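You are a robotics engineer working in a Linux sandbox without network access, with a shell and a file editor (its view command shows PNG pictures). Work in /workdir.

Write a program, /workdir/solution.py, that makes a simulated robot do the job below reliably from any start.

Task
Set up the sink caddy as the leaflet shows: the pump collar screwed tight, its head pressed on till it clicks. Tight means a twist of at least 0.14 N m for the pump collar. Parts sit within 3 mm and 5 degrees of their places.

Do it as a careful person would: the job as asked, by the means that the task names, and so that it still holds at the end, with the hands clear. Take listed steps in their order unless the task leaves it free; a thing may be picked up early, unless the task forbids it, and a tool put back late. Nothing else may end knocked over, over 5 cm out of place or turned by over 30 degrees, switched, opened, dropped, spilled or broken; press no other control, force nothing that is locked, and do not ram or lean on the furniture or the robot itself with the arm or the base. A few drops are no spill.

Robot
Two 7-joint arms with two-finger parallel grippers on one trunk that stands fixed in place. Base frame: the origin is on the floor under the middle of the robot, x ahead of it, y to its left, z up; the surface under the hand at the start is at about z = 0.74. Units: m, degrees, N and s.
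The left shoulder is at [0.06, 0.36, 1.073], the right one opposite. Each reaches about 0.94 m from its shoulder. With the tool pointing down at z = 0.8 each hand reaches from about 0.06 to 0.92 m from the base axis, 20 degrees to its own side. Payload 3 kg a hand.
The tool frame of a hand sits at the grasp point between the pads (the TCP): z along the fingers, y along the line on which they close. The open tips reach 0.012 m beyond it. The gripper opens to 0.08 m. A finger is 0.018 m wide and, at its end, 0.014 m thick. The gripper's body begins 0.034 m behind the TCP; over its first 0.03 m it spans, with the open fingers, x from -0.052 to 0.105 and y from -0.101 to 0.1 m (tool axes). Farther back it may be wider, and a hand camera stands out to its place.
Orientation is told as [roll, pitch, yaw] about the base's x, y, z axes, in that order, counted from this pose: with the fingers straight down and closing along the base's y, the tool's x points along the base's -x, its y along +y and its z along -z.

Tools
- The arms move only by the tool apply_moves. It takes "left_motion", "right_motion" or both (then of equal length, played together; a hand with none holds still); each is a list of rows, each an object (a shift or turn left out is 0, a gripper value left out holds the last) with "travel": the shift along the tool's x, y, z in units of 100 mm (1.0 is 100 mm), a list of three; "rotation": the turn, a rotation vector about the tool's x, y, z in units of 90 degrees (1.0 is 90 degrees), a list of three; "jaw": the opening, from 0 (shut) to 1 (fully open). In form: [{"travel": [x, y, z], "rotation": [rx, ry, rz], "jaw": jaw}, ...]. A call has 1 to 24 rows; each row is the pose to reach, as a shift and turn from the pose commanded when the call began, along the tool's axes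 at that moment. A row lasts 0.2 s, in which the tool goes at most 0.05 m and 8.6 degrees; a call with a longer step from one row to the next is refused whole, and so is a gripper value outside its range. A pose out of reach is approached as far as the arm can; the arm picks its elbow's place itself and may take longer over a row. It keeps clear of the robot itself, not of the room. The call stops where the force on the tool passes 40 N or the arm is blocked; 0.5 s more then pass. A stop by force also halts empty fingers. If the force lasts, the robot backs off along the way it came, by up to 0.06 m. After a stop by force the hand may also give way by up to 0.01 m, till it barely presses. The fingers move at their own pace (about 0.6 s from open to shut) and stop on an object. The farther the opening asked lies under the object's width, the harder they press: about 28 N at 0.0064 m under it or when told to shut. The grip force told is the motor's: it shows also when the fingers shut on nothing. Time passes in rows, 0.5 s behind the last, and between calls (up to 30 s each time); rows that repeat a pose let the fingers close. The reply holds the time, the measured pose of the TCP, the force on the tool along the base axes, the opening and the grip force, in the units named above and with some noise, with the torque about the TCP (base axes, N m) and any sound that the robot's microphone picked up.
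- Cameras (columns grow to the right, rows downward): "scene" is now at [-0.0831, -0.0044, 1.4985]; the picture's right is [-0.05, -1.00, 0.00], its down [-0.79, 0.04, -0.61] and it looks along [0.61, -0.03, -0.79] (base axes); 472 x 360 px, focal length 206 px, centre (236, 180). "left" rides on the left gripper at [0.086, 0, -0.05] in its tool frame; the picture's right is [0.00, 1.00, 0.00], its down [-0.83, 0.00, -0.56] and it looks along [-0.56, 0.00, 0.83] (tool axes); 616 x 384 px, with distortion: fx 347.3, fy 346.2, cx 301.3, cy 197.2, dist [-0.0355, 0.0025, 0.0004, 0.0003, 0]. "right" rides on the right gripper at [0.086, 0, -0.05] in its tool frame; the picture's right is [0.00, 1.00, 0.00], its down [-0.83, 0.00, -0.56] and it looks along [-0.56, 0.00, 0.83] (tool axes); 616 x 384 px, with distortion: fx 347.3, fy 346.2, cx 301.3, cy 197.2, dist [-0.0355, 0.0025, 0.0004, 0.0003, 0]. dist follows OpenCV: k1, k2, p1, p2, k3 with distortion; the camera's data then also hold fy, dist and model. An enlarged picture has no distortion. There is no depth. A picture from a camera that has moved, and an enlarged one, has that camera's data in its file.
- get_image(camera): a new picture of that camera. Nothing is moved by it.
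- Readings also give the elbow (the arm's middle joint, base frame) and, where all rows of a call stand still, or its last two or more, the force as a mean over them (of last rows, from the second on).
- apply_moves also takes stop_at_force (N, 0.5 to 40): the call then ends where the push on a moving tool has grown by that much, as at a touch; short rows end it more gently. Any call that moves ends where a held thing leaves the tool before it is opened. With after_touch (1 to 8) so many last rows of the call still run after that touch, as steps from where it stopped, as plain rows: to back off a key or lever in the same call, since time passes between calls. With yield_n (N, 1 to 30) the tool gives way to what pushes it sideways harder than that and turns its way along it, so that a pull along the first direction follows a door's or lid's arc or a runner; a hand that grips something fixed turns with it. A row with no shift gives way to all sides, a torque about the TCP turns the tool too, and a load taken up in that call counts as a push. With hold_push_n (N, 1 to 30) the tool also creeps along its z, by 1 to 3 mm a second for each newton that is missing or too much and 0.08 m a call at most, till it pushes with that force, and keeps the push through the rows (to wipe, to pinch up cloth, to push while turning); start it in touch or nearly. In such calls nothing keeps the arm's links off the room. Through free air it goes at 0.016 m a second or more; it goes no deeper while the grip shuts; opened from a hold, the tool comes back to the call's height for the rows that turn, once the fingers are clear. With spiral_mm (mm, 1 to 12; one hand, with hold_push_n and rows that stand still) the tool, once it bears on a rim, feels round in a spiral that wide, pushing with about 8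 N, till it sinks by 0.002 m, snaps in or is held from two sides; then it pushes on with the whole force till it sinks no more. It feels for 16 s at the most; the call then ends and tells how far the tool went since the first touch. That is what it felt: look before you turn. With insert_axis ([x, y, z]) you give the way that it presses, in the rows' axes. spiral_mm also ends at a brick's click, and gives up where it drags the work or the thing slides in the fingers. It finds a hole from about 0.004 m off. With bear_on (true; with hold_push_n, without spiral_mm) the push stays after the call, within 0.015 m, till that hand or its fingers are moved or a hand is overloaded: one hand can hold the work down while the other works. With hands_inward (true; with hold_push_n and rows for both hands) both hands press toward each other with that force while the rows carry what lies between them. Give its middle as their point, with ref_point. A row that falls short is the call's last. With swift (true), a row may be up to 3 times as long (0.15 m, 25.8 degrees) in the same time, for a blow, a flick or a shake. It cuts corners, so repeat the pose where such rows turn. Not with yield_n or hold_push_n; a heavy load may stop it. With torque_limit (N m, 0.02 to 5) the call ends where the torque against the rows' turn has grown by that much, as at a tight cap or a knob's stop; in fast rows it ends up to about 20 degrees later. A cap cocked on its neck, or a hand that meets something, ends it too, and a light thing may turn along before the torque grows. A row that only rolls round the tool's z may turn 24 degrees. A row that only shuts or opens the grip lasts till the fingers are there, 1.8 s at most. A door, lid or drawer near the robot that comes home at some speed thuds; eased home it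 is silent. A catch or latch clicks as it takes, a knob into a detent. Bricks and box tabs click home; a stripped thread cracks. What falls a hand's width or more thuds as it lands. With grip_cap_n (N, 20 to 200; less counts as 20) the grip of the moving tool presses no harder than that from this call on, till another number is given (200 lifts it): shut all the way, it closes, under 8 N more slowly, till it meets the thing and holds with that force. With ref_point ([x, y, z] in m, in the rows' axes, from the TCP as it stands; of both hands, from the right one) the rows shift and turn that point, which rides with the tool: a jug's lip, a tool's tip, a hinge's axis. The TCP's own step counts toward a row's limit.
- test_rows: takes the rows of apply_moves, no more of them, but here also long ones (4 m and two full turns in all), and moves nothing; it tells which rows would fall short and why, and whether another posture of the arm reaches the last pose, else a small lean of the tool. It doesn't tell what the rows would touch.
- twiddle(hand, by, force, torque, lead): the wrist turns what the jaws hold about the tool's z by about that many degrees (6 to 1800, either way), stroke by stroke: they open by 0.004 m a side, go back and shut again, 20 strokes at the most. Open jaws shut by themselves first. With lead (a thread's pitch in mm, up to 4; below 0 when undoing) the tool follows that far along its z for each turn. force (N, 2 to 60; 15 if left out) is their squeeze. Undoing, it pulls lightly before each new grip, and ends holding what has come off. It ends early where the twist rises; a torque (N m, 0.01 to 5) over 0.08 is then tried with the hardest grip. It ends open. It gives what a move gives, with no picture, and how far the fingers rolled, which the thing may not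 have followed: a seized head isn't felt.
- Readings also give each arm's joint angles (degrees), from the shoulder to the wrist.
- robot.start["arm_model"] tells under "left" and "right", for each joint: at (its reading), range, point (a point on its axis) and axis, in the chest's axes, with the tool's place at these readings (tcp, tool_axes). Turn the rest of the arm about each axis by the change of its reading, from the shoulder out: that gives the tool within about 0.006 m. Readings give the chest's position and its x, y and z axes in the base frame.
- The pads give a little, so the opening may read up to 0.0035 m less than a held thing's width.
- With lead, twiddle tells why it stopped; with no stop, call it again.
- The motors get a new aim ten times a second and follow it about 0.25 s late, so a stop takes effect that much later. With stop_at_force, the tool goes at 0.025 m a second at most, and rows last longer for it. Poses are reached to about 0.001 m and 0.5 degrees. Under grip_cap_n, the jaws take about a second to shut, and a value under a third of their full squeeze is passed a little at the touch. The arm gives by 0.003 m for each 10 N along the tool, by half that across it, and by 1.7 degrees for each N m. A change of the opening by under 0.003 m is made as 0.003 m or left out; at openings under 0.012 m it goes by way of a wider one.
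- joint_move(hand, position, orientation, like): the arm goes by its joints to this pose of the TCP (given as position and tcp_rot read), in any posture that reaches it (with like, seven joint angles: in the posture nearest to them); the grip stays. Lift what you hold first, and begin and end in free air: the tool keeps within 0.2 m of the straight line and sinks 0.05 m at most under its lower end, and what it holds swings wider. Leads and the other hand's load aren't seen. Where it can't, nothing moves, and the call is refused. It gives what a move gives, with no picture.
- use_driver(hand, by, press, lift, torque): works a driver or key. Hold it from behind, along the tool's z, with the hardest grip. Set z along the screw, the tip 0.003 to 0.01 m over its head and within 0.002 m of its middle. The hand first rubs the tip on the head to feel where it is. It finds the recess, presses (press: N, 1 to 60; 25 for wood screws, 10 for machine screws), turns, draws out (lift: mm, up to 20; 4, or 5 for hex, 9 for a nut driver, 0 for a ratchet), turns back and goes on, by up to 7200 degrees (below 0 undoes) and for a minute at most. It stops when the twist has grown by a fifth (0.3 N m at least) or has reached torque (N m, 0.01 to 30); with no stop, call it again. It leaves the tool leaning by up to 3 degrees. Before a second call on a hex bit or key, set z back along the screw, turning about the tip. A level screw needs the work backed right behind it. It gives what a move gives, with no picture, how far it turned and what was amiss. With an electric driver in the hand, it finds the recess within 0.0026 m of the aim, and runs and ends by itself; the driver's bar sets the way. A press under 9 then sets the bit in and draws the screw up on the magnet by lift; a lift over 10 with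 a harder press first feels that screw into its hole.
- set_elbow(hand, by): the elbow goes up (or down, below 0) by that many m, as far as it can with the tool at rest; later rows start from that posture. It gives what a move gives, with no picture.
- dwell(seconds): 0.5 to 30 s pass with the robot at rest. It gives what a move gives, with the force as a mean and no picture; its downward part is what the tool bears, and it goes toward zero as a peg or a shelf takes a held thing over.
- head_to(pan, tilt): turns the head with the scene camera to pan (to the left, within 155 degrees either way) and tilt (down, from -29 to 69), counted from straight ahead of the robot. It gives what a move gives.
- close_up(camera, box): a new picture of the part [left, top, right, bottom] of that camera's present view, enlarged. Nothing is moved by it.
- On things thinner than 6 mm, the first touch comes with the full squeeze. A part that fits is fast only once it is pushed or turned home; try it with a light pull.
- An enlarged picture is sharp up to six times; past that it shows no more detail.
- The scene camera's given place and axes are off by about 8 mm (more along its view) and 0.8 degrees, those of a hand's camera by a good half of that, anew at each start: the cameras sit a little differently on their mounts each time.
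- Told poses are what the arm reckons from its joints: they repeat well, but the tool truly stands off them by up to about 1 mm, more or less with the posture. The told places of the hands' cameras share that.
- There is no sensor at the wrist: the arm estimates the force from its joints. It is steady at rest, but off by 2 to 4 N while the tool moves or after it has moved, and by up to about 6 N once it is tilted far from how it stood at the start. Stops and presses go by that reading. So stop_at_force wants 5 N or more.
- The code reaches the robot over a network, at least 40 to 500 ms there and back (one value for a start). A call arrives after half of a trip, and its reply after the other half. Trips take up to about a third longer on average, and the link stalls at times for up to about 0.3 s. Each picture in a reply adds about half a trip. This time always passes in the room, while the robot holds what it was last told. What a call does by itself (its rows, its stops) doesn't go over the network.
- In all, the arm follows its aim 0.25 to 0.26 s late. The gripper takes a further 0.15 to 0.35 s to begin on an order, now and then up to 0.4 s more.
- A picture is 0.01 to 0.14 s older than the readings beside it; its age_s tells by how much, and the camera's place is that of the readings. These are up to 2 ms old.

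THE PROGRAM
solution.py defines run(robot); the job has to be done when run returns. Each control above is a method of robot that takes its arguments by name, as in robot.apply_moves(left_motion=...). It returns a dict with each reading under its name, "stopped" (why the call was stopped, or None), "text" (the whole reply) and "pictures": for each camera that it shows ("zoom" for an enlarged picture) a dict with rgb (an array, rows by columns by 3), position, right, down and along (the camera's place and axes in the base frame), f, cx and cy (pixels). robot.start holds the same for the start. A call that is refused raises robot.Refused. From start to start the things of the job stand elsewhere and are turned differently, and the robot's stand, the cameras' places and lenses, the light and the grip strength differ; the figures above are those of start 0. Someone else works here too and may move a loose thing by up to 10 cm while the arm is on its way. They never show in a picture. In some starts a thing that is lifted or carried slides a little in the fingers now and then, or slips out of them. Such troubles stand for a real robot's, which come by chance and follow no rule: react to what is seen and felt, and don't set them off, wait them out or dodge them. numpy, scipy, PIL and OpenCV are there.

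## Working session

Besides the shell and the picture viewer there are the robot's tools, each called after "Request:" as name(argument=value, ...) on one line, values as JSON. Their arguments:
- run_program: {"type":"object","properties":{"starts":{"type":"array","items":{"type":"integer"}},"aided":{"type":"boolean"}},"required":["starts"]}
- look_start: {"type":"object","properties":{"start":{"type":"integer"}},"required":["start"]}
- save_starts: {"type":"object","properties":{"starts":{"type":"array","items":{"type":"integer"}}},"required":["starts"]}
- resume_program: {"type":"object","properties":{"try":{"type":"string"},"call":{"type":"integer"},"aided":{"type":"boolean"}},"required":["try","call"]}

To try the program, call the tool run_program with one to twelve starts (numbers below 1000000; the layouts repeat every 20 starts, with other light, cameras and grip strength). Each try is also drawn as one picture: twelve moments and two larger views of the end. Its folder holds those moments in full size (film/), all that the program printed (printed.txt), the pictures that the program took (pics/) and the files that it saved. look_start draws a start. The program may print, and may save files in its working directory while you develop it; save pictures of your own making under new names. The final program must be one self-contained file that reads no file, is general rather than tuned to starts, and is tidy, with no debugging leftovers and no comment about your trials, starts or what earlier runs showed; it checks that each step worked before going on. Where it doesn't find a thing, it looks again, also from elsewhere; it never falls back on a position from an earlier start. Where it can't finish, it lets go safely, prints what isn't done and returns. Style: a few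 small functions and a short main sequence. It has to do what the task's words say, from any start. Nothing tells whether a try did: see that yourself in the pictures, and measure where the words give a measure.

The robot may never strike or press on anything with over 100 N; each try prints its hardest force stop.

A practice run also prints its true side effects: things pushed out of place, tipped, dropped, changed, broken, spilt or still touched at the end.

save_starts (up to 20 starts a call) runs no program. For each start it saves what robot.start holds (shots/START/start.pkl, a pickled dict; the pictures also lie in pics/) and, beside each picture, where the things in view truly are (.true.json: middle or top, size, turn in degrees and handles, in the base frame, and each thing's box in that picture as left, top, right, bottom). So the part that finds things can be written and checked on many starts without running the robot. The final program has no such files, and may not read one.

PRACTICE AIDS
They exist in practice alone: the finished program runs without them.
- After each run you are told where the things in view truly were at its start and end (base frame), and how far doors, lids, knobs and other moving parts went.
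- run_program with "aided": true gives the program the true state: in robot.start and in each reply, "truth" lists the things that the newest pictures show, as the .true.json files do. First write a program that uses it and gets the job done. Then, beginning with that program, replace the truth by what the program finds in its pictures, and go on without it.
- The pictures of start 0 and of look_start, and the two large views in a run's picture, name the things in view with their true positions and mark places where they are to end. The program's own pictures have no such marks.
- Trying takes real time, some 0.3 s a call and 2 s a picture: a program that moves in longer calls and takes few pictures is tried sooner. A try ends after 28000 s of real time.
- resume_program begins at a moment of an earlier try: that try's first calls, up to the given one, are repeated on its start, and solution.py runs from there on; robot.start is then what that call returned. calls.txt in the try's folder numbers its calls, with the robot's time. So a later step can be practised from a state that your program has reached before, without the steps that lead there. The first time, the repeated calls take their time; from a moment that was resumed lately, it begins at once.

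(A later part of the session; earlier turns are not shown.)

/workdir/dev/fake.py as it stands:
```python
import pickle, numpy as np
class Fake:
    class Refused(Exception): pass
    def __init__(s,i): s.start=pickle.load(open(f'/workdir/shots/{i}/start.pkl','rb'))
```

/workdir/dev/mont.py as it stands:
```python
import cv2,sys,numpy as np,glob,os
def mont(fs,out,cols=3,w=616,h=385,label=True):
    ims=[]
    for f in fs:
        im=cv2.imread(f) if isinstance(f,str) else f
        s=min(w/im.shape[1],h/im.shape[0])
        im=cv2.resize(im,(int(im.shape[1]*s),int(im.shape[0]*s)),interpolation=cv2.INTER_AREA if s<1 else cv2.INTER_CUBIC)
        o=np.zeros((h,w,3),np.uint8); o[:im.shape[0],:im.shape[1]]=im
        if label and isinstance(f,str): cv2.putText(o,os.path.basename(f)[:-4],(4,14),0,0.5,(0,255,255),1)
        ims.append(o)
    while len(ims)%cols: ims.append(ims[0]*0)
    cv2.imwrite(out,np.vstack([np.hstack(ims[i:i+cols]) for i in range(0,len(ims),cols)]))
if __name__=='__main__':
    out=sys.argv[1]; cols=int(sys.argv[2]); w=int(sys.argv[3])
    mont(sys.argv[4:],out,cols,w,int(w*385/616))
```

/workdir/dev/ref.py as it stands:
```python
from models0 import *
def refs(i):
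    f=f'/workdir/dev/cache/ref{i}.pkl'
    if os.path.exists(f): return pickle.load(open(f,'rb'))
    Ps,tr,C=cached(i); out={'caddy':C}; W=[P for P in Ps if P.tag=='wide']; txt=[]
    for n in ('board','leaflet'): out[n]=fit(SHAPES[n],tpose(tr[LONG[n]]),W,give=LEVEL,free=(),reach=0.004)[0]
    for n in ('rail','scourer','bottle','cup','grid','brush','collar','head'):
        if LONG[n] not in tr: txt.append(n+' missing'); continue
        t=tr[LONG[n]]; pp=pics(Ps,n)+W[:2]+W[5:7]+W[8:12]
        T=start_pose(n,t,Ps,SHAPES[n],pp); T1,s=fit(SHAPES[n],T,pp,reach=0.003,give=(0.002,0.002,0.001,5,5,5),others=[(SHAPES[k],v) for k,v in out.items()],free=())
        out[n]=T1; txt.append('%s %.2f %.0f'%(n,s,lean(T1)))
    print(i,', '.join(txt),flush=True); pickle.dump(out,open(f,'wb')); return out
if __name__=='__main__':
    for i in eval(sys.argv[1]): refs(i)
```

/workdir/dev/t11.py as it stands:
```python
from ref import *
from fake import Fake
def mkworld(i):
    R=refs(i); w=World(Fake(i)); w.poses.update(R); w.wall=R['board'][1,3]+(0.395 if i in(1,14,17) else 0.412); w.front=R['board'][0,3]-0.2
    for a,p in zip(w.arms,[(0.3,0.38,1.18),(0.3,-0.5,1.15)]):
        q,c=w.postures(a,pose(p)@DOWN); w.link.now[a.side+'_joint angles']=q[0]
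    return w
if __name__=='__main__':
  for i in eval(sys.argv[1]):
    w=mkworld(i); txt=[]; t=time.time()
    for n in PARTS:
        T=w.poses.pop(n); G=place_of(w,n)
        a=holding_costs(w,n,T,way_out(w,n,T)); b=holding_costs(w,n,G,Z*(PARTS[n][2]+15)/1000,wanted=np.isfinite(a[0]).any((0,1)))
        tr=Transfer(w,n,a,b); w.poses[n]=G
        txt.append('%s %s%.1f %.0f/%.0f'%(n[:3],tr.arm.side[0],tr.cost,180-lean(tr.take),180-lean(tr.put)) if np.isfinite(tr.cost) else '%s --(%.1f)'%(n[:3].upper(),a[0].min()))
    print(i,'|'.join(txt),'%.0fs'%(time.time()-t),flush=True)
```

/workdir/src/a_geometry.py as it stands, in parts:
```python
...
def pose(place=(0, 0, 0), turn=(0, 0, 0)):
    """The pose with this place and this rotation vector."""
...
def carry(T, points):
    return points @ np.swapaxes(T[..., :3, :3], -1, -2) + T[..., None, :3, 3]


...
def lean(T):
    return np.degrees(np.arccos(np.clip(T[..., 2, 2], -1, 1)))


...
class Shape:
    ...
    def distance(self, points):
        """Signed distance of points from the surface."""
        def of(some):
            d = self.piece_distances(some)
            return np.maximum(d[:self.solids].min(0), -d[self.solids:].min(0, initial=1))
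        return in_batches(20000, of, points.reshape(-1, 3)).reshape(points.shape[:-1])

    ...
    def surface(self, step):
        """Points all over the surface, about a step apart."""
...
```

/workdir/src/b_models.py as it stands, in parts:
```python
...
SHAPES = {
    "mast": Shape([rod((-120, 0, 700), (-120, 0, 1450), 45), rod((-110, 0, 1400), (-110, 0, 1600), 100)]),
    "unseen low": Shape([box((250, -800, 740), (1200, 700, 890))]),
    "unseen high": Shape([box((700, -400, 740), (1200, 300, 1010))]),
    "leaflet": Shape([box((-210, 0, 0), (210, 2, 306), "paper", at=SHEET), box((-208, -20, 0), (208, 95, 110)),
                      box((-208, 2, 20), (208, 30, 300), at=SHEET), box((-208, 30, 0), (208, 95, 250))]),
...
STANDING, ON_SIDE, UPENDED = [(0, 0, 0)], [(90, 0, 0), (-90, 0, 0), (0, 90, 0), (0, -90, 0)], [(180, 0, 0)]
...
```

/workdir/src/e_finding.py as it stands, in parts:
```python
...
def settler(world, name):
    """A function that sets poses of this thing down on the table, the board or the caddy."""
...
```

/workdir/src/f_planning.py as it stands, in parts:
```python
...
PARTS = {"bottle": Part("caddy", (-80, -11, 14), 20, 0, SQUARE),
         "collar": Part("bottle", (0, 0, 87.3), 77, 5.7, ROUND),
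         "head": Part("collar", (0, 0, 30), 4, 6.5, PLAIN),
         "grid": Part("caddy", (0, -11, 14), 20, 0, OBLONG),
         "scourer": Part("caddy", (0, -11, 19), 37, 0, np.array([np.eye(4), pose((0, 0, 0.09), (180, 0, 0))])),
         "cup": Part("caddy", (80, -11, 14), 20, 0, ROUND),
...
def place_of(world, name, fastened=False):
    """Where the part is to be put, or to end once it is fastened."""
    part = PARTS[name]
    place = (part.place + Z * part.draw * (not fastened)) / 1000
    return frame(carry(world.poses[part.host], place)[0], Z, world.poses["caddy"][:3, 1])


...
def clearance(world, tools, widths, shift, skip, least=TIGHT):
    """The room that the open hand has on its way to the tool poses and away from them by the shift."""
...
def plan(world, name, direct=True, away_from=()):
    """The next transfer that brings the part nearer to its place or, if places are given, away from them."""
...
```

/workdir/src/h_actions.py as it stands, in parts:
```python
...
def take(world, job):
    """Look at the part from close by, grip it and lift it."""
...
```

```bash
cd /workdir/dev; cat t14.py; sed -n 80,140p lib.py; nproc; free -g
```

```text
from t11 import *
import resource
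def whole(w):
    txt=[]; t=time.time()
    for n in PARTS:
        for k in range(5):
            try: p=plan(w,n)
            except Trouble as e: txt.append('FAIL %s'%e); break
            h=p.take; r=clearance(w,h.tool[None],p.width,h.shift,(p.name,))[0]
            txt.append('%s %s w%.0f %.0f/%.0f'%(p.name[:3],p.arm.side[0],1000*p.width,180-lean(p.take.tool),180-lean(p.put.tool))+(' r%.1f'%(1000*r))*int(r<0.007)+('' if p.final else ' via%.0f'%lean(p.put.T))); w.poses[p.name]=p.put.T
            if p.final: break
        else: txt.append('FAIL loop')
        w.poses[n]=place_of(w,n); w.placed.append(n)
    return '|'.join(txt)+' %.0fs %dMB'%(time.time()-t,resource.getrusage(0).ru_maxrss>>10)
if __name__=='__main__':
    for i in eval(sys.argv[1]): print(i,whole(mkworld(i)),flush=True)
    """pictures of an online run with the poses believed at the time"""
    D=pickle.load(open(f'/workdir/runs/{d}/data.pkl','rb')); M={k:Mount(MOUNT,D['mounts'][k][2]) for k in('left','right')}; out=[]; dr={}
    for k in M: M[k].add(D['mounts'][k][0]); M[k].table_colour=D['mounts'][k][1]
    for i,p in enumerate(D['pics']):
        p=dict(p,rgb=cv2.imdecode(p['rgb'],1)); me=p['cam']=='right'; sc=[]
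        for k,(T,w,load) in enumerate(p['tools']):
            sc+=[(FINGER,F) for F in every(T,OBLONG,pose(Y*w/2))]+[(PALM,T)]*(k!=me)
        zoom='dist' not in p
        P=Picture(p,p['tools'][me][0],M[p['cam']],out[-1].drift if zoom else Slack(DRIFT),sc); P.no=i; P.zoom=zoom; P.rgb=p['rgb']; P.cam=p['cam']; P.tool,P.width,P.load=p['tools'][me]; P.poses=p['poses']; P.tools=p['tools']; P.done=p['done']; P.data=p
        out.append(P)
    return out,D,M
class Start:
    class Refused(Exception): pass
    def __init__(s,D):
        s.start=dict(pickle.load(open('/workdir/shots/0/start.pkl','rb')))
        s.start['arm_model']=D['start']['arm_model'] if 'start' in D else s.start['arm_model']
def runworld(d):
    Ps,D,M=rundata(d); w=World(Start(D)); w.wall,w.front=D['wall'],D['front']
    for a in w.arms: a.mount=M[a.side]
    for a,p in zip(w.arms,[(0.3,0.38,1.18),(0.3,-0.5,1.15)]): w.link.now[a.side+'_joint angles']=w.postures(a,pose(p)@DOWN)[0][0]
    return w,Ps,D
2
               total        used        free      shared  buff/cache   available
Mem:               3           0           3           0           0           3
Swap:              0           0           0
```

```bash
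cd /workdir/dev; grep -n "def mkworld" -A14 t11.py; cat > t42.py <<'EOF'
from t11 import *
RESTS=dict(bottle=STANDING+ON_SIDE[:1],collar=ON_SIDE[:1],head=STANDING+ON_SIDE[2:]+UPENDED,grid=STANDING+ON_SIDE[2:3]+ON_SIDE[:1]+UPENDED,scourer=STANDING+ON_SIDE[1:],cup=STANDING+ON_SIDE[:1]+UPENDED,brush=STANDING+ON_SIDE[:1],rail=ON_SIDE[:1])
def dropped(seed,n,rest):
    g=np.random.default_rng(seed); w=mkworld(int(g.integers(20)))
    for m in PARTS:
        if m==n: break
        w.poses[m]=place_of(w,m,True); w.placed.append(m)
    a=carry(w.poses.pop(n),SHAPES[n].middle)[0]; b=w.poses['caddy'][:3,3]
    for k in range(2000):
        s=g.uniform(0,1)*(g.random()<0.5)
        T=settler(w,n)((pose(a+s*(b-a)+g.normal(size=3)*(0.025+k*1e-4),(0,0,g.uniform(0,360)))@pose(turn=rest)@pose(-SHAPES[n].middle))[None])[0]
        p=carry(T,SHAPES[n].surface(0.004)); m=carry(T,SHAPES[n].middle)[0]
        if w.distance(p+0.003*Z,(),0.01).min()>0.001 and (p[:,2].min()<0.741 or w.distance(np.r_[m[:2],0.75][None],(),0.01,floor=False)[0]<0) and m[0]>w.front+0.02: break
    w.poses[n]=T
    return w
def bring(w,n):
    txt=[]; t=time.time()
    for k in range(6):
        try: p=plan(w,n)
        except Trouble as e: txt.append('FAIL %s'%e); break
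        h=p.take; r=clearance(w,h.tool[None],p.width,h.shift,(p.name,))[0]
        txt.append('%s %s w%.0f %.0f/%.0f'%(p.name[:3],p.arm.side[0],1000*p.width,180-lean(p.take.tool),180-lean(p.put.tool))+(' r%.1f'%(1000*r))*int(r<0.007)+('' if p.final else ' via%.0f'%lean(p.put.T))); w.poses[p.name]=p.put.T
        if p.final: break
    else: txt.append('FAIL loop')
    return '|'.join(txt)+' %.0fs'%(time.time()-t)
if __name__=='__main__':
    for n in sys.argv[1].split(','):
        for rest in RESTS[n]:
            for s in eval(sys.argv[2]):
                w=dropped(s,n,rest); m=carry(w.poses[n],SHAPES[n].middle)[0]
                print(n,rest,s,np.round(m,3),bring(w,n),flush=True)
EOF
export OPENBLAS_NUM_THREADS=1; (timeout 560 python3 t42.py scourer,grid,rail,bottle "range(4)" > /tmp/a.txt 2>&1 &) ; timeout 560 python3 t42.py head,cup,brush,collar "range(4)" > /tmp/b.txt 2>&1; sleep 5; cat /tmp/a.txt /tmp/b.txt
```

```text
3:def mkworld(i):
4-    R=refs(i); w=World(Fake(i)); w.poses.update(R); w.wall=R['board'][1,3]+(0.395 if i in(1,14,17) else 0.412); w.front=R['board'][0,3]-0.2
5-    for a,p in zip(w.arms,[(0.3,0.38,1.18),(0.3,-0.5,1.15)]):
6-        q,c=w.postures(a,pose(p)@DOWN); w.link.now[a.side+'_joint angles']=q[0]
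7-    return w
8-if __name__=='__main__':
9-  for i in eval(sys.argv[1]):
10-    w=mkworld(i); txt=[]; t=time.time()
11-    for n in PARTS:
12-        T=w.poses.pop(n); G=place_of(w,n)
13-        a=holding_costs(w,n,T,way_out(w,n,T)); b=holding_costs(w,n,G,Z*(PARTS[n][2]+15)/1000,wanted=np.isfinite(a[0]).any((0,1)))
14-        tr=Transfer(w,n,a,b); w.poses[n]=G
15-        txt.append('%s %s%.1f %.0f/%.0f'%(n[:3],tr.arm.side[0],tr.cost,180-lean(tr.take),180-lean(tr.put)) if np.isfinite(tr.cost) else '%s --(%.1f)'%(n[:3].upper(),a[0].min()))
16-    print(i,'|'.join(txt),'%.0fs'%(time.time()-t),flush=True)
scourer (0, 0, 0) 0 [0.527 0.248 0.797] sco r w68 0/0 1s
scourer (0, 0, 0) 1 [0.662 0.346 0.797] sco l w30 15/15 via0|sco r w68 0/0 2s
scourer (0, 0, 0) 2 [0.446 0.244 0.797] sco r w68 0/0 1s
scourer (0, 0, 0) 3 [0.442 0.234 0.797] sco r w68 0/0 1s
scourer (-90, 0, 0) 0 [0.527 0.248 0.786] sco r w30 45/45 0s
scourer (-90, 0, 0) 1 [0.662 0.346 0.786] sco l w30 0/90 0s
scourer (-90, 0, 0) 2 [0.446 0.244 0.786] sco l w30 0/90 0s
scourer (-90, 0, 0) 3 [0.539 0.251 0.786] FAIL no way to take the scourer 1s
scourer (0, 90, 0) 0 [0.527 0.248 0.767] sco r w68 0/90 via0|sco r w68 0/0 2s
scourer (0, 90, 0) 1 [0.662 0.346 0.767] sco l w68 54/36 via0|sco r w68 0/0 3s
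scourer (0, 90, 0) 2 [0.446 0.244 0.767] sco l w68 19/71 r5.9 via0|sco r w68 15/15 3s
scourer (0, 90, 0) 3 [0.442 0.234 0.767] sco r w68 2/2 via90|sco r w68 0/90 via0|sco r w68 0/0 24s
scourer (0, -90, 0) 0 [0.527 0.248 0.767] sco r w68 0/90 via0|sco r w68 0/0 3s
scourer (0, -90, 0) 1 [0.662 0.346 0.767] sco l w68 45/45 via0|sco r w68 0/0 4s
scourer (0, -90, 0) 2 [0.446 0.244 0.767] sco r w68 20/70 via0|sco r w68 15/15 3s
scourer (0, -90, 0) 3 [0.442 0.234 0.767] sco r w68 2/2 via90|sco r w68 0/90 via0|sco r w68 0/0 24s
grid (0, 0, 0) 0 [ 0.647 -0.229  0.795] gri r w3 0/0 1s
grid (0, 0, 0) 1 [0.589 0.505 0.761] gri l w3 0/0 0s
grid (0, 0, 0) 2 [0.545 0.267 0.773] gri l w38 56/56 via0|gri l w3 0/0 5s
grid (0, 0, 0) 3 [0.689 0.227 0.761] gri l w3 0/0 0s
grid (0, 90, 0) 0 [0.631 0.111 0.771] gri r w3 53/37 r3.9 via0|gri r w3 0/0 4s
grid (0, 90, 0) 1 [0.589 0.505 0.759] gri l w3 30/60 via0|gri r w3 0/0 1s
grid (0, 90, 0) 2 [0.545 0.267 0.771] FAIL no way to take the grid 2s
grid (0, 90, 0) 3 [0.689 0.227 0.759] gri l w3 15/15 via90|gri r w3 30/60 via0|gri l w3 0/0 16s
grid (90, 0, 0) 0 [0.597 0.212 0.796] gri l w38 45/45 r4.1 via0|gri r w3 0/0 4s
grid (90, 0, 0) 1 [0.589 0.505 0.784] gri l w38 60/30 via0|gri r w3 0/0 1s
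grid (90, 0, 0) 2 [0.545 0.267 0.796] sco l w30 0/0 via0|gri r w38 45/45 via90|gri r w38 30/60 via0|gri r w3 0/0 16s
grid (90, 0, 0) 3 [0.689 0.227 0.784] gri l w38 15/75 1s
grid (180, 0, 0) 0 [ 0.647 -0.229  0.795] gri r w38 45/45 via90|gri r w38 45/45 via0|gri r w3 0/0 15s
grid (180, 0, 0) 1 [0.603 0.473 0.761] gri l w38 30/60 via90|gri r w38 45/45 via0|gri r w3 0/0 14s
grid (180, 0, 0) 2 [0.545 0.267 0.773] FAIL no way to take the grid 3s
grid (180, 0, 0) 3 [0.689 0.227 0.761] gri l w38 30/60 via90|gri r w38 45/45 via0|gri l w3 0/0 15s
rail (90, 0, 0) 0 [0.646 0.101 0.756] FAIL no way to bring the rail to its place 6s
rail (90, 0, 0) 1 [0.748 0.364 0.756] FAIL no way to bring the rail to its place 1s
rail (90, 0, 0) 2 [0.494 0.275 0.756] FAIL no way to take the rail 4s
rail (90, 0, 0) 3 [0.541 0.219 0.756] FAIL no way to bring the rail to its place 1s
bottle (0, 0, 0) 0 [ 0.571 -0.017  0.801] bot r w50 0/0 3s
bottle (0, 0, 0) 1 [ 0.657 -0.063  0.824] bot r w50 0/0 3s
bottle (0, 0, 0) 2 [ 0.55  -0.109  0.824] bot r w50 0/0 3s
bottle (0, 0, 0) 3 [ 0.62  -0.002  0.789] bot r w50 0/0 2s
bottle (90, 0, 0) 0 [ 0.571 -0.017  0.777] bot r w50 15/75 via0|bot r w50 0/0 5s
bottle (90, 0, 0) 1 [ 0.657 -0.063  0.799] bot r w50 30/60 2s
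bottle (90, 0, 0) 2 [ 0.55  -0.109  0.799] bot r w50 45/45 2s
bottle (90, 0, 0) 3 [ 0.62  -0.002  0.765] bot r w24 17/75 via0|bot r w50 15/15 5s
head (0, 0, 0) 0 [0.709 0.107 0.751] hea l w25 15/15 9s
head (0, 0, 0) 1 [ 0.655 -0.074  0.785] hea r w8 15/15 via0|hea r w25 0/0 14s
head (0, 0, 0) 2 [ 0.344 -0.076  0.751] hea r w25 0/0 6s
head (0, 0, 0) 3 [ 0.391 -0.132  0.751] hea r w25 0/0 6s
head (0, 90, 0) 0 [0.709 0.107 0.752] hea r w25 25/25 via90|hea r w55 30/60 55s
head (0, 90, 0) 1 [0.813 0.154 0.752] FAIL no way to take the head 5s
head (0, 90, 0) 2 [ 0.344 -0.076  0.752] hea r w55 15/75 9s
head (0, 90, 0) 3 [ 0.391 -0.132  0.752] hea l w55 45/45 8s
head (0, -90, 0) 0 [0.709 0.107 0.752] hea r w25 24/24 via90|hea r w55 30/60 52s
head (0, -90, 0) 1 [0.813 0.154 0.752] FAIL no way to take the head 5s
head (0, -90, 0) 2 [ 0.344 -0.076  0.752] hea r w55 30/60 8s
head (0, -90, 0) 3 [ 0.391 -0.132  0.752] hea r w55 0/90 8s
head (180, 0, 0) 0 [0.709 0.107 0.751] FAIL no way to bring the head to its place 40s
head (180, 0, 0) 1 [ 0.655 -0.074  0.785] FAIL no way to bring the head to its place 31s
head (180, 0, 0) 2 [ 0.344 -0.076  0.751] FAIL no way to bring the head to its place 33s
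head (180, 0, 0) 3 [ 0.391 -0.132  0.751] FAIL no way to bring the head to its place 35s
cup (0, 0, 0) 0 [0.529 0.044 0.771] cup r w54 0/0 4s
cup (0, 0, 0) 1 [0.634 0.21  0.771] cup r w54 15/15 via0|cup r w54 0/0 10s
cup (0, 0, 0) 2 [0.405 0.17  0.771] cup r w54 0/0 3s
cup (0, 0, 0) 3 [0.398 0.155 0.771] cup r w54 0/0 3s
cup (90, 0, 0) 0 [0.529 0.044 0.779] cup r w54 21/75 1s
cup (90, 0, 0) 1 [0.634 0.21  0.779] cup l w54 60/30 via0|cup r w54 0/0 8s
cup (90, 0, 0) 2 [0.405 0.17  0.779] cup r w54 0/0 via90|cup r w54 15/75 10s
cup (90, 0, 0) 3 [0.398 0.155 0.779] cup r w54 15/75 2s
cup (180, 0, 0) 0 [0.529 0.044 0.771] cup r w54 30/60 via90|cup r w54 15/75 17s
cup (180, 0, 0) 1 [0.634 0.21  0.771] cup r w54 30/60 via90|cup r w54 15/75 15s
cup (180, 0, 0) 2 [0.405 0.17  0.771] cup r w54 30/60 via90|cup r w54 15/75 16s
cup (180, 0, 0) 3 [0.398 0.155 0.771] cup r w54 30/60 via90|cup r w54 15/75 19s
brush (0, 0, 0) 0 [0.525 0.218 0.79 ] bru r w30 0/0 4s
brush (0, 0, 0) 1 [0.729 0.12  0.79 ] bru r w30 15/15 4s
brush (0, 0, 0) 2 [0.348 0.244 0.778] bru r w30 0/0 5s
brush (0, 0, 0) 3 [0.338 0.234 0.778] bru r w30 0/0 4s
brush (90, 0, 0) 0 [0.525 0.218 0.773] bru r w30 30/60 2s
brush (90, 0, 0) 1 [0.729 0.12  0.773] FAIL no way to bring the brush to its place 12s
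brush (90, 0, 0) 2 [0.348 0.244 0.761] bru r w30 15/75 1s
brush (90, 0, 0) 3 [0.338 0.234 0.761] bru r w30 15/75 2s
collar (90, 0, 0) 0 [0.709 0.002 0.756] col l w33 15/90 20s
collar (90, 0, 0) 1 [0.823 0.043 0.756] col r w6 21/15 via90|col r w33 45/45 27s
collar (90, 0, 0) 2 [0.345 0.016 0.756] col r w33 30/60 18s
collar (90, 0, 0) 3 [ 0.335 -0.008  0.756] col r w33 30/60 17s
```

```bash
cd /workdir; ls runs/022_start8 | grep -v "^o" ; cat dev/scores.py; for r in 018_start2 018_start6 018_start11 018_start12 022_start0 022_start3 022_start4 022_start5 022_start8; do echo == $r; grep -E "(short|home|HOME) rail" runs/$r/log.txt | cut -c1-120; done; grep -n -A60 "PLAN rail" runs/022_start8/log.txt | grep -v "fit caddy" | cut -c1-190 | head -70
```

```text
calls.txt
data.pkl
film
film.png
log.txt
pics
printed.txt
solution.py
import sys,glob,re,collections
S=collections.defaultdict(list)
for f in sum([glob.glob('/workdir/runs/%s_start*/log.txt'%r) for r in sys.argv[1:]],[]):
    L=open(f).read().splitlines(); ctx='stock'; block=[]
    for k,l in enumerate(L):
        w=l.split()
        if len(w)<3: continue
        if w[2]=='SURE': ctx='sure'
        elif w[2]=='PLAN': ctx='spot'
        elif w[2]=='STOCK': ctx='stock'
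        elif w[2]=='apply' and 'jaw' in l and ctx=='spot' and float(re.search(r' w \S+ (\S+)',l)[1])>10: ctx='hand'
        elif w[2]=='apply' and 'jaw' in l and ctx=='hand': ctx='check'
        elif w[2]=='fit':
            last=not any(x.split()[1:4]==w[1:4] for x in L[k+1:k+4])
            if last and ctx!='stock': S[w[3],ctx].append(float(w[5]))
for k in sorted(S):
    v=sorted(S[k]); print('%-8s %-6s n=%3d'%(*k,len(v)),' '.join('%.2f'%x for x in v[:4]),'| med %.2f max %.2f'%(v[len(v)//2],v[-1]))
== 018_start2
1469.5 #801 short rail 0.3
1472.6 #806 home rail True [0.7, 0.1, -0.2] [-0.1, 0.1, -0.1]
1488.1 #817 HOME rail True [-0.3, 0.8, -0.8] [1.3, -1.2, 0.1]
== 018_start6
1238.5 #697 short rail 19.0
1241.1 #702 home rail False [0.8, -0.0, 19.7] [0.2, 0.1, 0.7]
1266.2 #720 short rail 0.5
1268.7 #725 home rail True [0.0, -0.4, -0.3] [0.2, 0.1, -0.2]
1286.9 #737 HOME rail True [-0.3, 0.2, -0.2] [-0.2, -0.0, -0.2]
== 018_start11
1523.6 #796 short rail 0.9
1527.0 #801 home rail True [-1.3, 0.2, 1.1] [0.5, -0.1, 0.4]
1545.1 #812 HOME rail True [0.1, 0.7, 0.4] [0.7, -0.8, 0.1]
== 018_start12
1739.3 #794 short rail 1.9
1743.1 #799 home rail True [-0.6, -0.3, 2.1] [-0.6, -0.1, -0.7]
1765.5 #810 HOME rail True [0.7, 0.5, -0.2] [0.1, 0.0, -0.2]
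== 022_start0
1216.8 #789 short rail -0.3
1219.1 #794 home rail True [1.1, -0.2, -0.3] [0.2, -0.3, -0.1]
1232.5 #806 HOME rail True [0.4, 0.4, -0.5] [-0.1, -0.2, -0.0]
1283.4 #834 HOME rail True [0.6, 0.6, -0.4] [0.1, -0.1, 0.1]
== 022_start3
2970.8 #1550 short rail -1.0
2973.8 #1555 home rail True [-0.1, 1.4, 0.1] [0.6, 0.4, -0.1]
2991.8 #1566 HOME rail True [1.1, -0.6, 0.5] [0.7, 0.0, -0.5]
3047.3 #1593 HOME rail True [-0.2, -2.2, 0.1] [2.4, 0.0, -0.1]
== 022_start4
1214.3 #730 short rail -0.3
1216.7 #735 home rail True [-0.0, -0.1, 0.0] [0.1, 0.0, 0.0]
1230.1 #746 HOME rail True [-0.3, -0.1, -0.7] [0.2, 0.0, -0.1]
1279.1 #774 HOME rail True [-0.3, -0.1, -0.4] [0.1, -0.0, 0.0]
== 022_start5
1617.6 #997 short rail -0.2
1620.0 #1002 home rail True [-0.0, 0.7, -0.4] [0.2, -0.3, -0.2]
1633.8 #1014 HOME rail True [0.2, -2.0, -0.2] [2.2, 0.2, -0.2]
1684.3 #1039 HOME rail True [0.1, -2.2, -0.2] [2.1, 0.0, -0.1]
== 022_start8
1407.0 #876 short rail 0.1
1409.3 #880 home rail True [0.1, -0.1, 1.7] [0.6, 0.5, 0.1]
1423.0 #892 HOME rail False [2.2, -0.7, -1.6] [1.0, 0.3, 0.6]
733:1349.4 #836 PLAN rail right w 8 tilt 0/0 final 1s
734-1352.2 #837     apply r 1 jaw  p [0.3001, -0.5, 1.15] F [0.3, -1.3, -0.9] w 0.0205 0.0  
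735-1354.5 #838     joint r 0   p [0.605, -0.2655, 1.1719] F [1.9, -1.1, -0.2] w 0.0205 0.0  
736-1356.7 #839     joint r 0   p [0.5552, 0.231, 0.9566] F [0.9, -0.8, 0.5] w 0.0205 0.1  
737-1357.7 #841   fit rail 281-281 0.66 d [1.0, -0.3, -0.0] [-0.1, -0.8, -0.1] at [0.556, 0.2298, 0.8221] lean 0.8
738-1359.1 #842     apply r 2   p [0.5543, 0.23, 0.9378] F [0.5, -0.8, 0.1] w 0.0205 0.1  
739-1361.7 #843     apply r 2  {'stop_at_force': 8} p [0.5549, 0.23, 0.887] F [1.5, -0.5, 1.2] w 0.0205 0.1  
740-1362.8 #844     apply r 1 jaw  p [0.5549, 0.23, 0.887] F [1.7, -0.4, 1.2] w 0.007 35.1  
741-1364.4 #845     apply r 5   p [0.5551, 0.2298, 0.9624] F [2.3, -2.2, 0.7] w 0.007 34.8  
742-1365.5 #847   fit rail 282-282 0.54 d [-0.0, -0.0, 0.0] [0.4, -0.2, 0.1] at [0.5561, 0.2295, 0.8972] lean 1.0
743-1365.5 #847   fit rail 282-282 0.28 d [0.0, -0.1, -0.4] [-0.8, 0.1, -0.3] at [0.5563, 0.1742, 0.8894] lean 34.0
744-1365.5 #847   fit rail 282-282 0.42 d [0.0, 0.0, -0.1] [1.1, 0.2, 0.4] at [0.5564, 0.2102, 0.8752] lean 2.2
745-1368.7 #848     joint r 0   p [0.5691, -0.2247, 0.9538] F [2.0, -0.1, 0.0] w 0.007 35.2  
746-1373.2 #852     joint l 0   p [0.5088, 0.1917, 1.138] F [1.7, 0.3, -0.1] w 0.0428 0.0  
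747-1375.1 #853     joint l 0   p [0.6045, -0.048, 0.9741] F [2.5, 0.7, -0.1] w 0.0428 0.0  
749-1376.2 #857   fit rail 283-287 0.58 d [-0.3, 1.5, -0.0] [-0.2, 0.2, 0.1] at [0.569, -0.2232, 0.8887] lean 0.3
751-1376.2 #857   fit rail 283-287 0.55 d [0.0, -0.1, 0.1] [0.0, 0.2, 0.0] at [0.569, -0.2229, 0.8908] lean 0.6
753-1376.2 #857   fit rail 283-287 0.25 d [0.1, -0.6, -0.3] [-1.7, -0.7, 0.7] at [0.5661, -0.2042, 0.9088] lean 31.7
754-1382.6 #858     apply r 2  {'stop_at_force': 10} p [0.5692, -0.2254, 0.9144] F [3.2, -2.3, 0.0] w 0.007 34.5  
755-1383.4 #859     joint r 0   p [0.5692, -0.2254, 0.9141] F [3.3, -2.2, 0.0] w 0.007 35.2  
756-1386.5 #863     joint l 0   p [0.6031, -0.054, 0.9525] F [0.4, 0.3, -1.1] w 0.0428 0.1  
757-1390.9 #868     joint l 0   p [0.5358, -0.0541, 0.9526] F [2.5, -1.0, -1.4] w 0.0428 0.0  
759-1392.0 #872   fit rail 288-295 0.56 d [-0.1, -1.4, 0.3] [0.4, 0.6, 0.3] at [0.569, -0.2255, 0.8492] lean 1.0
761-1392.0 #872   fit rail 288-295 0.55 d [-0.1, -1.2, -0.8] [-1.2, 0.0, 0.3] at [0.5691, -0.2259, 0.8483] lean 2.1
763-1392.0 #872   fit rail 288-295 0.35 d [-0.2, 0.6, 1.2] [2.6, 0.4, 0.6] at [0.5673, -0.2124, 0.8474] lean 35.9
764-1402.2 #873     joint r 0   p [0.5681, -0.2234, 0.9139] F [1.9, -2.1, 0.9] w 0.007 35.2  
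765-1403.8 #874     apply r 5  {'stop_at_force': 6} p [0.5682, -0.224, 0.9066] F [0.3, -0.8, 0.4] w 0.007 35.0  
766-1405.0 #875     apply r 3  {'stop_at_force': 6} p [0.5681, -0.2238, 0.8955] F [0.0, -0.1, 1.3] w 0.007 35.1  
767-1407.0 #876     apply r 7  {'stop_at_force': 6} p [0.5689, -0.2242, 0.8894] F [0.8, -0.9, 1.1] w 0.007 34.9  the force on the tool changed by as much as was asked 
768-1407.0 #876 short rail 0.1
770-1409.3 #880   fit rail 296-297 0.57 d [0.2, 0.0, 1.3] [0.6, -0.6, -0.1] at [0.569, -0.2246, 0.8264] lean 0.8
772-1409.3 #880   fit rail 296-297 0.42 d [0.1, 0.2, 0.2] [-0.1, 0.2, -0.4] at [0.5701, -0.2317, 0.8155] lean 15.0
774-1409.3 #880   fit rail 296-297 0.49 d [0.2, 0.3, 0.6] [-0.3, 0.3, 0.2] at [0.5661, -0.2054, 0.804] lean 41.7
775-1409.3 #880 home rail True [0.1, -0.1, 1.7] [0.6, 0.5, 0.1]
776-1412.9 #881     apply r 1 jaw  p [0.5678, -0.2234, 0.8892] F [1.9, -0.5, 1.1] w 0.0209 0.1  
777-1414.5 #882     apply r 5   p [0.5678, -0.2233, 0.9594] F [1.6, -0.1, -0.4] w 0.0209 0.1  
778-1417.9 #885     joint l 0   p [0.6039, -0.0551, 0.9338] F [1.9, 0.7, -0.7] w 0.0428 0.2  
779-1422.0 #889     joint l 0   p [0.6653, -0.0807, 0.9332] F [1.9, -0.6, 0.4] w 0.0428 0.1  
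780-1423.0 #892   fit rail 298-302 0.31 d [-0.1, -1.9, -0.5] [-0.3, -0.1, 0.8] at [0.5688, -0.2265, 0.8258] lean 0.7
782-1423.0 #892   fit rail 298-302 0.38 d [-0.3, -2.3, -1.6] [0.4, -0.9, 0.6] at [0.5687, -0.2268, 0.8231] lean 1.0
784-1423.0 #892 HOME rail False [2.2, -0.7, -1.6] [1.0, 0.3, 0.6]
785-1423.0 #892 TROUBLE the rail does not sit right
786-1423.0 #892 STOCK ['rail']
787-1430.1 #893     joint l 0   p [0.5562, 0.1745, 1.1318] F [0.6, -1.2, -0.7] w 0.0428 0.1  
788-1432.5 #894     joint l 0   p [0.3, 0.38, 1.1796] F [1.8, -0.4, -0.6] w 0.0428 0.1  
789-1434.9 #895     joint r 0   p [0.2992, -0.4997, 1.1501] F [3.7, -1.4, 0.9] w 0.0209 0.0  
790-1438.0 #896     joint l 0   p [0.5723, 0.3096, 1.0543] F [1.4, -0.4, 1.2] w 0.0428 0.1  
791-1441.5 #899     joint l 0   p [0.4308, 0.295, 1.075] F [2.3, -0.6, 0.7] w 0.0428 0.1  
792-1444.1 #902     joint l 0   p [0.4331, 0.0753, 1.0746] F [0.9, -0.5, -0.9] w 0.0428 0.1  
793-1447.5 #905     joint l 0   p [0.5722, 0.0897, 1.0545] F [1.4, -0.7, -0.2] w 0.0428 0.0  
```

```bash
cd /workdir; python3 dev/mont.py m.png 2 616 runs/022_start8/o{298,299,300,301,302}.jpg runs/022_start8/o295.jpg
```

```text
(no output)
```

View /workdir/m.png

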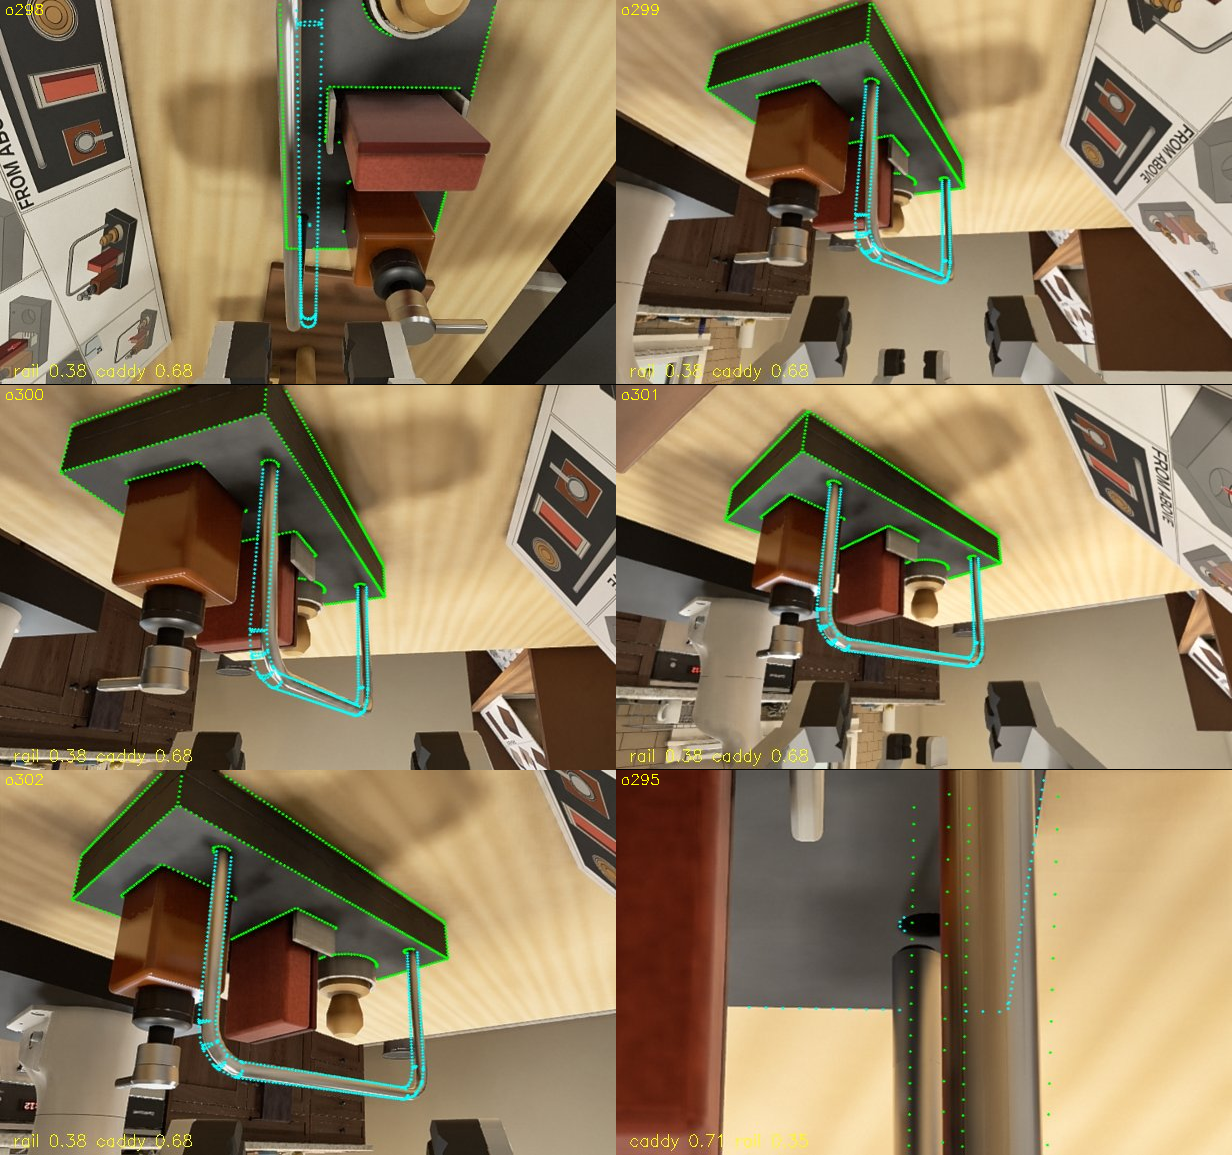

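```bash
cd /workdir; for f in runs/018_start*/log.txt runs/022_start*/log.txt; do grep -B4 "slipped out" $f | grep -E "apply|joint|slipped" | cut -c1-170 | sed "s|^|${f:5:11} |" | tail -n +1 | awk '{print}' | grep -v scourer; done | grep -B2 "slipped" | head -60; grep -A12 "PLAN head" runs/022_start1/log.txt | head -20 | cut -c1-170; grep "find head" runs/022_start1/log.txt
```

```text
018_start8/  679.9 #374     joint r 0   p [0.4674, 0.1946, 0.9804] F [1.2, -0.8, 0.3] w 0.004 34.5  
018_start8/  681.7 #375     joint r 0   p [0.3981, 0.0508, 0.8471] F [1.0, -1.3, -0.4] w 0.0 27.2  the held thing left the tool 
018_start8/  681.7 #375 TROUBLE the grid slipped out of the fingers
--
022_start1/  592.7 #318     apply r 5   p [0.7044, 0.0152, 0.8413] F [-1.2, -0.2, -1.8] w 0.0244 41.7  
022_start1/  595.6 #322     joint r 0   p [0.7045, 0.0015, 0.8543] F [-1.2, -0.3, -0.4] w 0.0 32.0  the held thing left the tool 
022_start1/  597.2 #323 TROUBLE the head slipped out of the fingers
--
022_start3/  467.5 #232     apply r 1 jaw  p [0.485, -0.3536, 0.7565] F [-1.9, -0.8, 2.3] w 0.0329 31.4  
022_start3/  469.5 #233     apply r 5   p [0.4851, -0.3537, 0.8313] F [-2.3, -0.1, 2.1] w 0.0227 0.0  the held thing left the tool 
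022_start3/  471.3 #234 TROUBLE the collar slipped out of the fingers
--
022_start3/  572.5 #275     apply r 1 jaw  p [0.4865, -0.3793, 0.7569] F [-2.6, 0.4, 1.9] w 0.0325 31.2  
022_start3/  574.3 #276     apply r 5   p [0.4866, -0.379, 0.8321] F [-1.9, 0.5, -0.4] w 0.0 24.2  the held thing left the tool 
022_start3/  576.0 #277 TROUBLE the collar slipped out of the fingers
--
022_start3/ 1754.8 #890     apply r 1 jaw  p [0.476, -0.3534, 0.756] F [0.2, 1.6, 0.9] w 0.0318 31.1  
022_start3/ 1756.7 #891     apply r 5   p [0.4752, -0.3533, 0.8307] F [0.6, 0.4, 0.0] w 0.0 24.5  the held thing left the tool 
022_start3/ 1758.4 #892 TROUBLE the collar slipped out of the fingers
--
022_start3/ 2722.9 #1405     apply r 1 jaw  p [0.4072, 0.3701, 0.7623] F [1.3, 0.1, 0.4] w 0.0301 31.3  
022_start3/ 2724.7 #1406     apply r 5   p [0.4078, 0.3705, 0.8275] F [1.3, 0.6, 0.4] w 0.0 24.0  the held thing left the tool 
022_start3/ 2726.5 #1407 TROUBLE the brush slipped out of the fingers
 571.2 #308 PLAN head right w 25 tilt 0/0 final 6s
 578.3 #309     apply r 1 jaw  p [0.2999, -0.4998, 1.15] F [0.4, 0.4, 0.1] w 0.0378 0.0  
 581.4 #310     joint r 0   p [0.6115, -0.3503, 1.1231] F [0.6, 2.4, 0.7] w 0.0378 0.1  
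 583.8 #311     joint r 0   p [0.704, 0.0142, 0.8355] F [0.0, -0.6, 0.8] w 0.0378 0.0  
 585.0 #314   fit head 101-101 0.73 d [-0.3, 1.0, 0.0] [0.4, 0.7, 1.2] at [0.7055, 0.0316, 0.763] lean 0.8
 587.3 #315     apply r 2   p [0.7052, 0.0154, 0.8162] F [-0.4, -0.8, 0.0] w 0.0378 0.0  
 589.9 #316     apply r 2  {'stop_at_force': 8} p [0.7048, 0.0155, 0.7661] F [-0.2, 0.2, 1.3] w 0.0378 0.0  
 591.1 #317     apply r 1 jaw  p [0.7048, 0.0155, 0.766] F [-0.1, 0.3, 1.3] w 0.0244 42.6  
 592.7 #318     apply r 5   p [0.7044, 0.0152, 0.8413] F [-1.2, -0.2, -1.8] w 0.0244 41.7  
 593.8 #321   fit head 102-103 0.77 d [-0.5, 1.7, 1.3] [3.2, 1.1, 0.2] at [0.7047, 0.0329, 0.8394] lean 4.0
 595.6 #322     joint r 0   p [0.7045, 0.0015, 0.8543] F [-1.2, -0.3, -0.4] w 0.0 32.0  the held thing left the tool 
 597.2 #323 TROUBLE the head slipped out of the fingers
 597.2 #323 STOCK ['head']
  96.8 #57   find head 0.42 [0.7056, 0.031, 0.7631] lean 0
 162.6 #84   find head 0.58 [0.7058, 0.0306, 0.763] lean 0
 642.9 #349   find head 0.19 [0.9087, 0.1892, 0.7511] lean 94
 733.0 #386   find head 0.27 [0.6379, 0.3213, 0.7665] lean 92
 758.3 #396   find head 0.27 [0.6771, 0.0301, 0.7627] lean 12
 773.0 #406   find head 0.22 [0.8555, 0.1313, 0.751] lean 16
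 824.4 #431   find head 0.19 [0.8602, 0.1668, 0.7509] lean 92
 850.6 #442   find head 0.16 [0.9072, 0.1366, 0.7497] lean 27
 904.1 #468   find head 0.21 [0.8659, 0.1629, 0.7502] lean 93
 933.1 #479   find head 0.18 [0.8531, 0.1319, 0.75] lean 11
```

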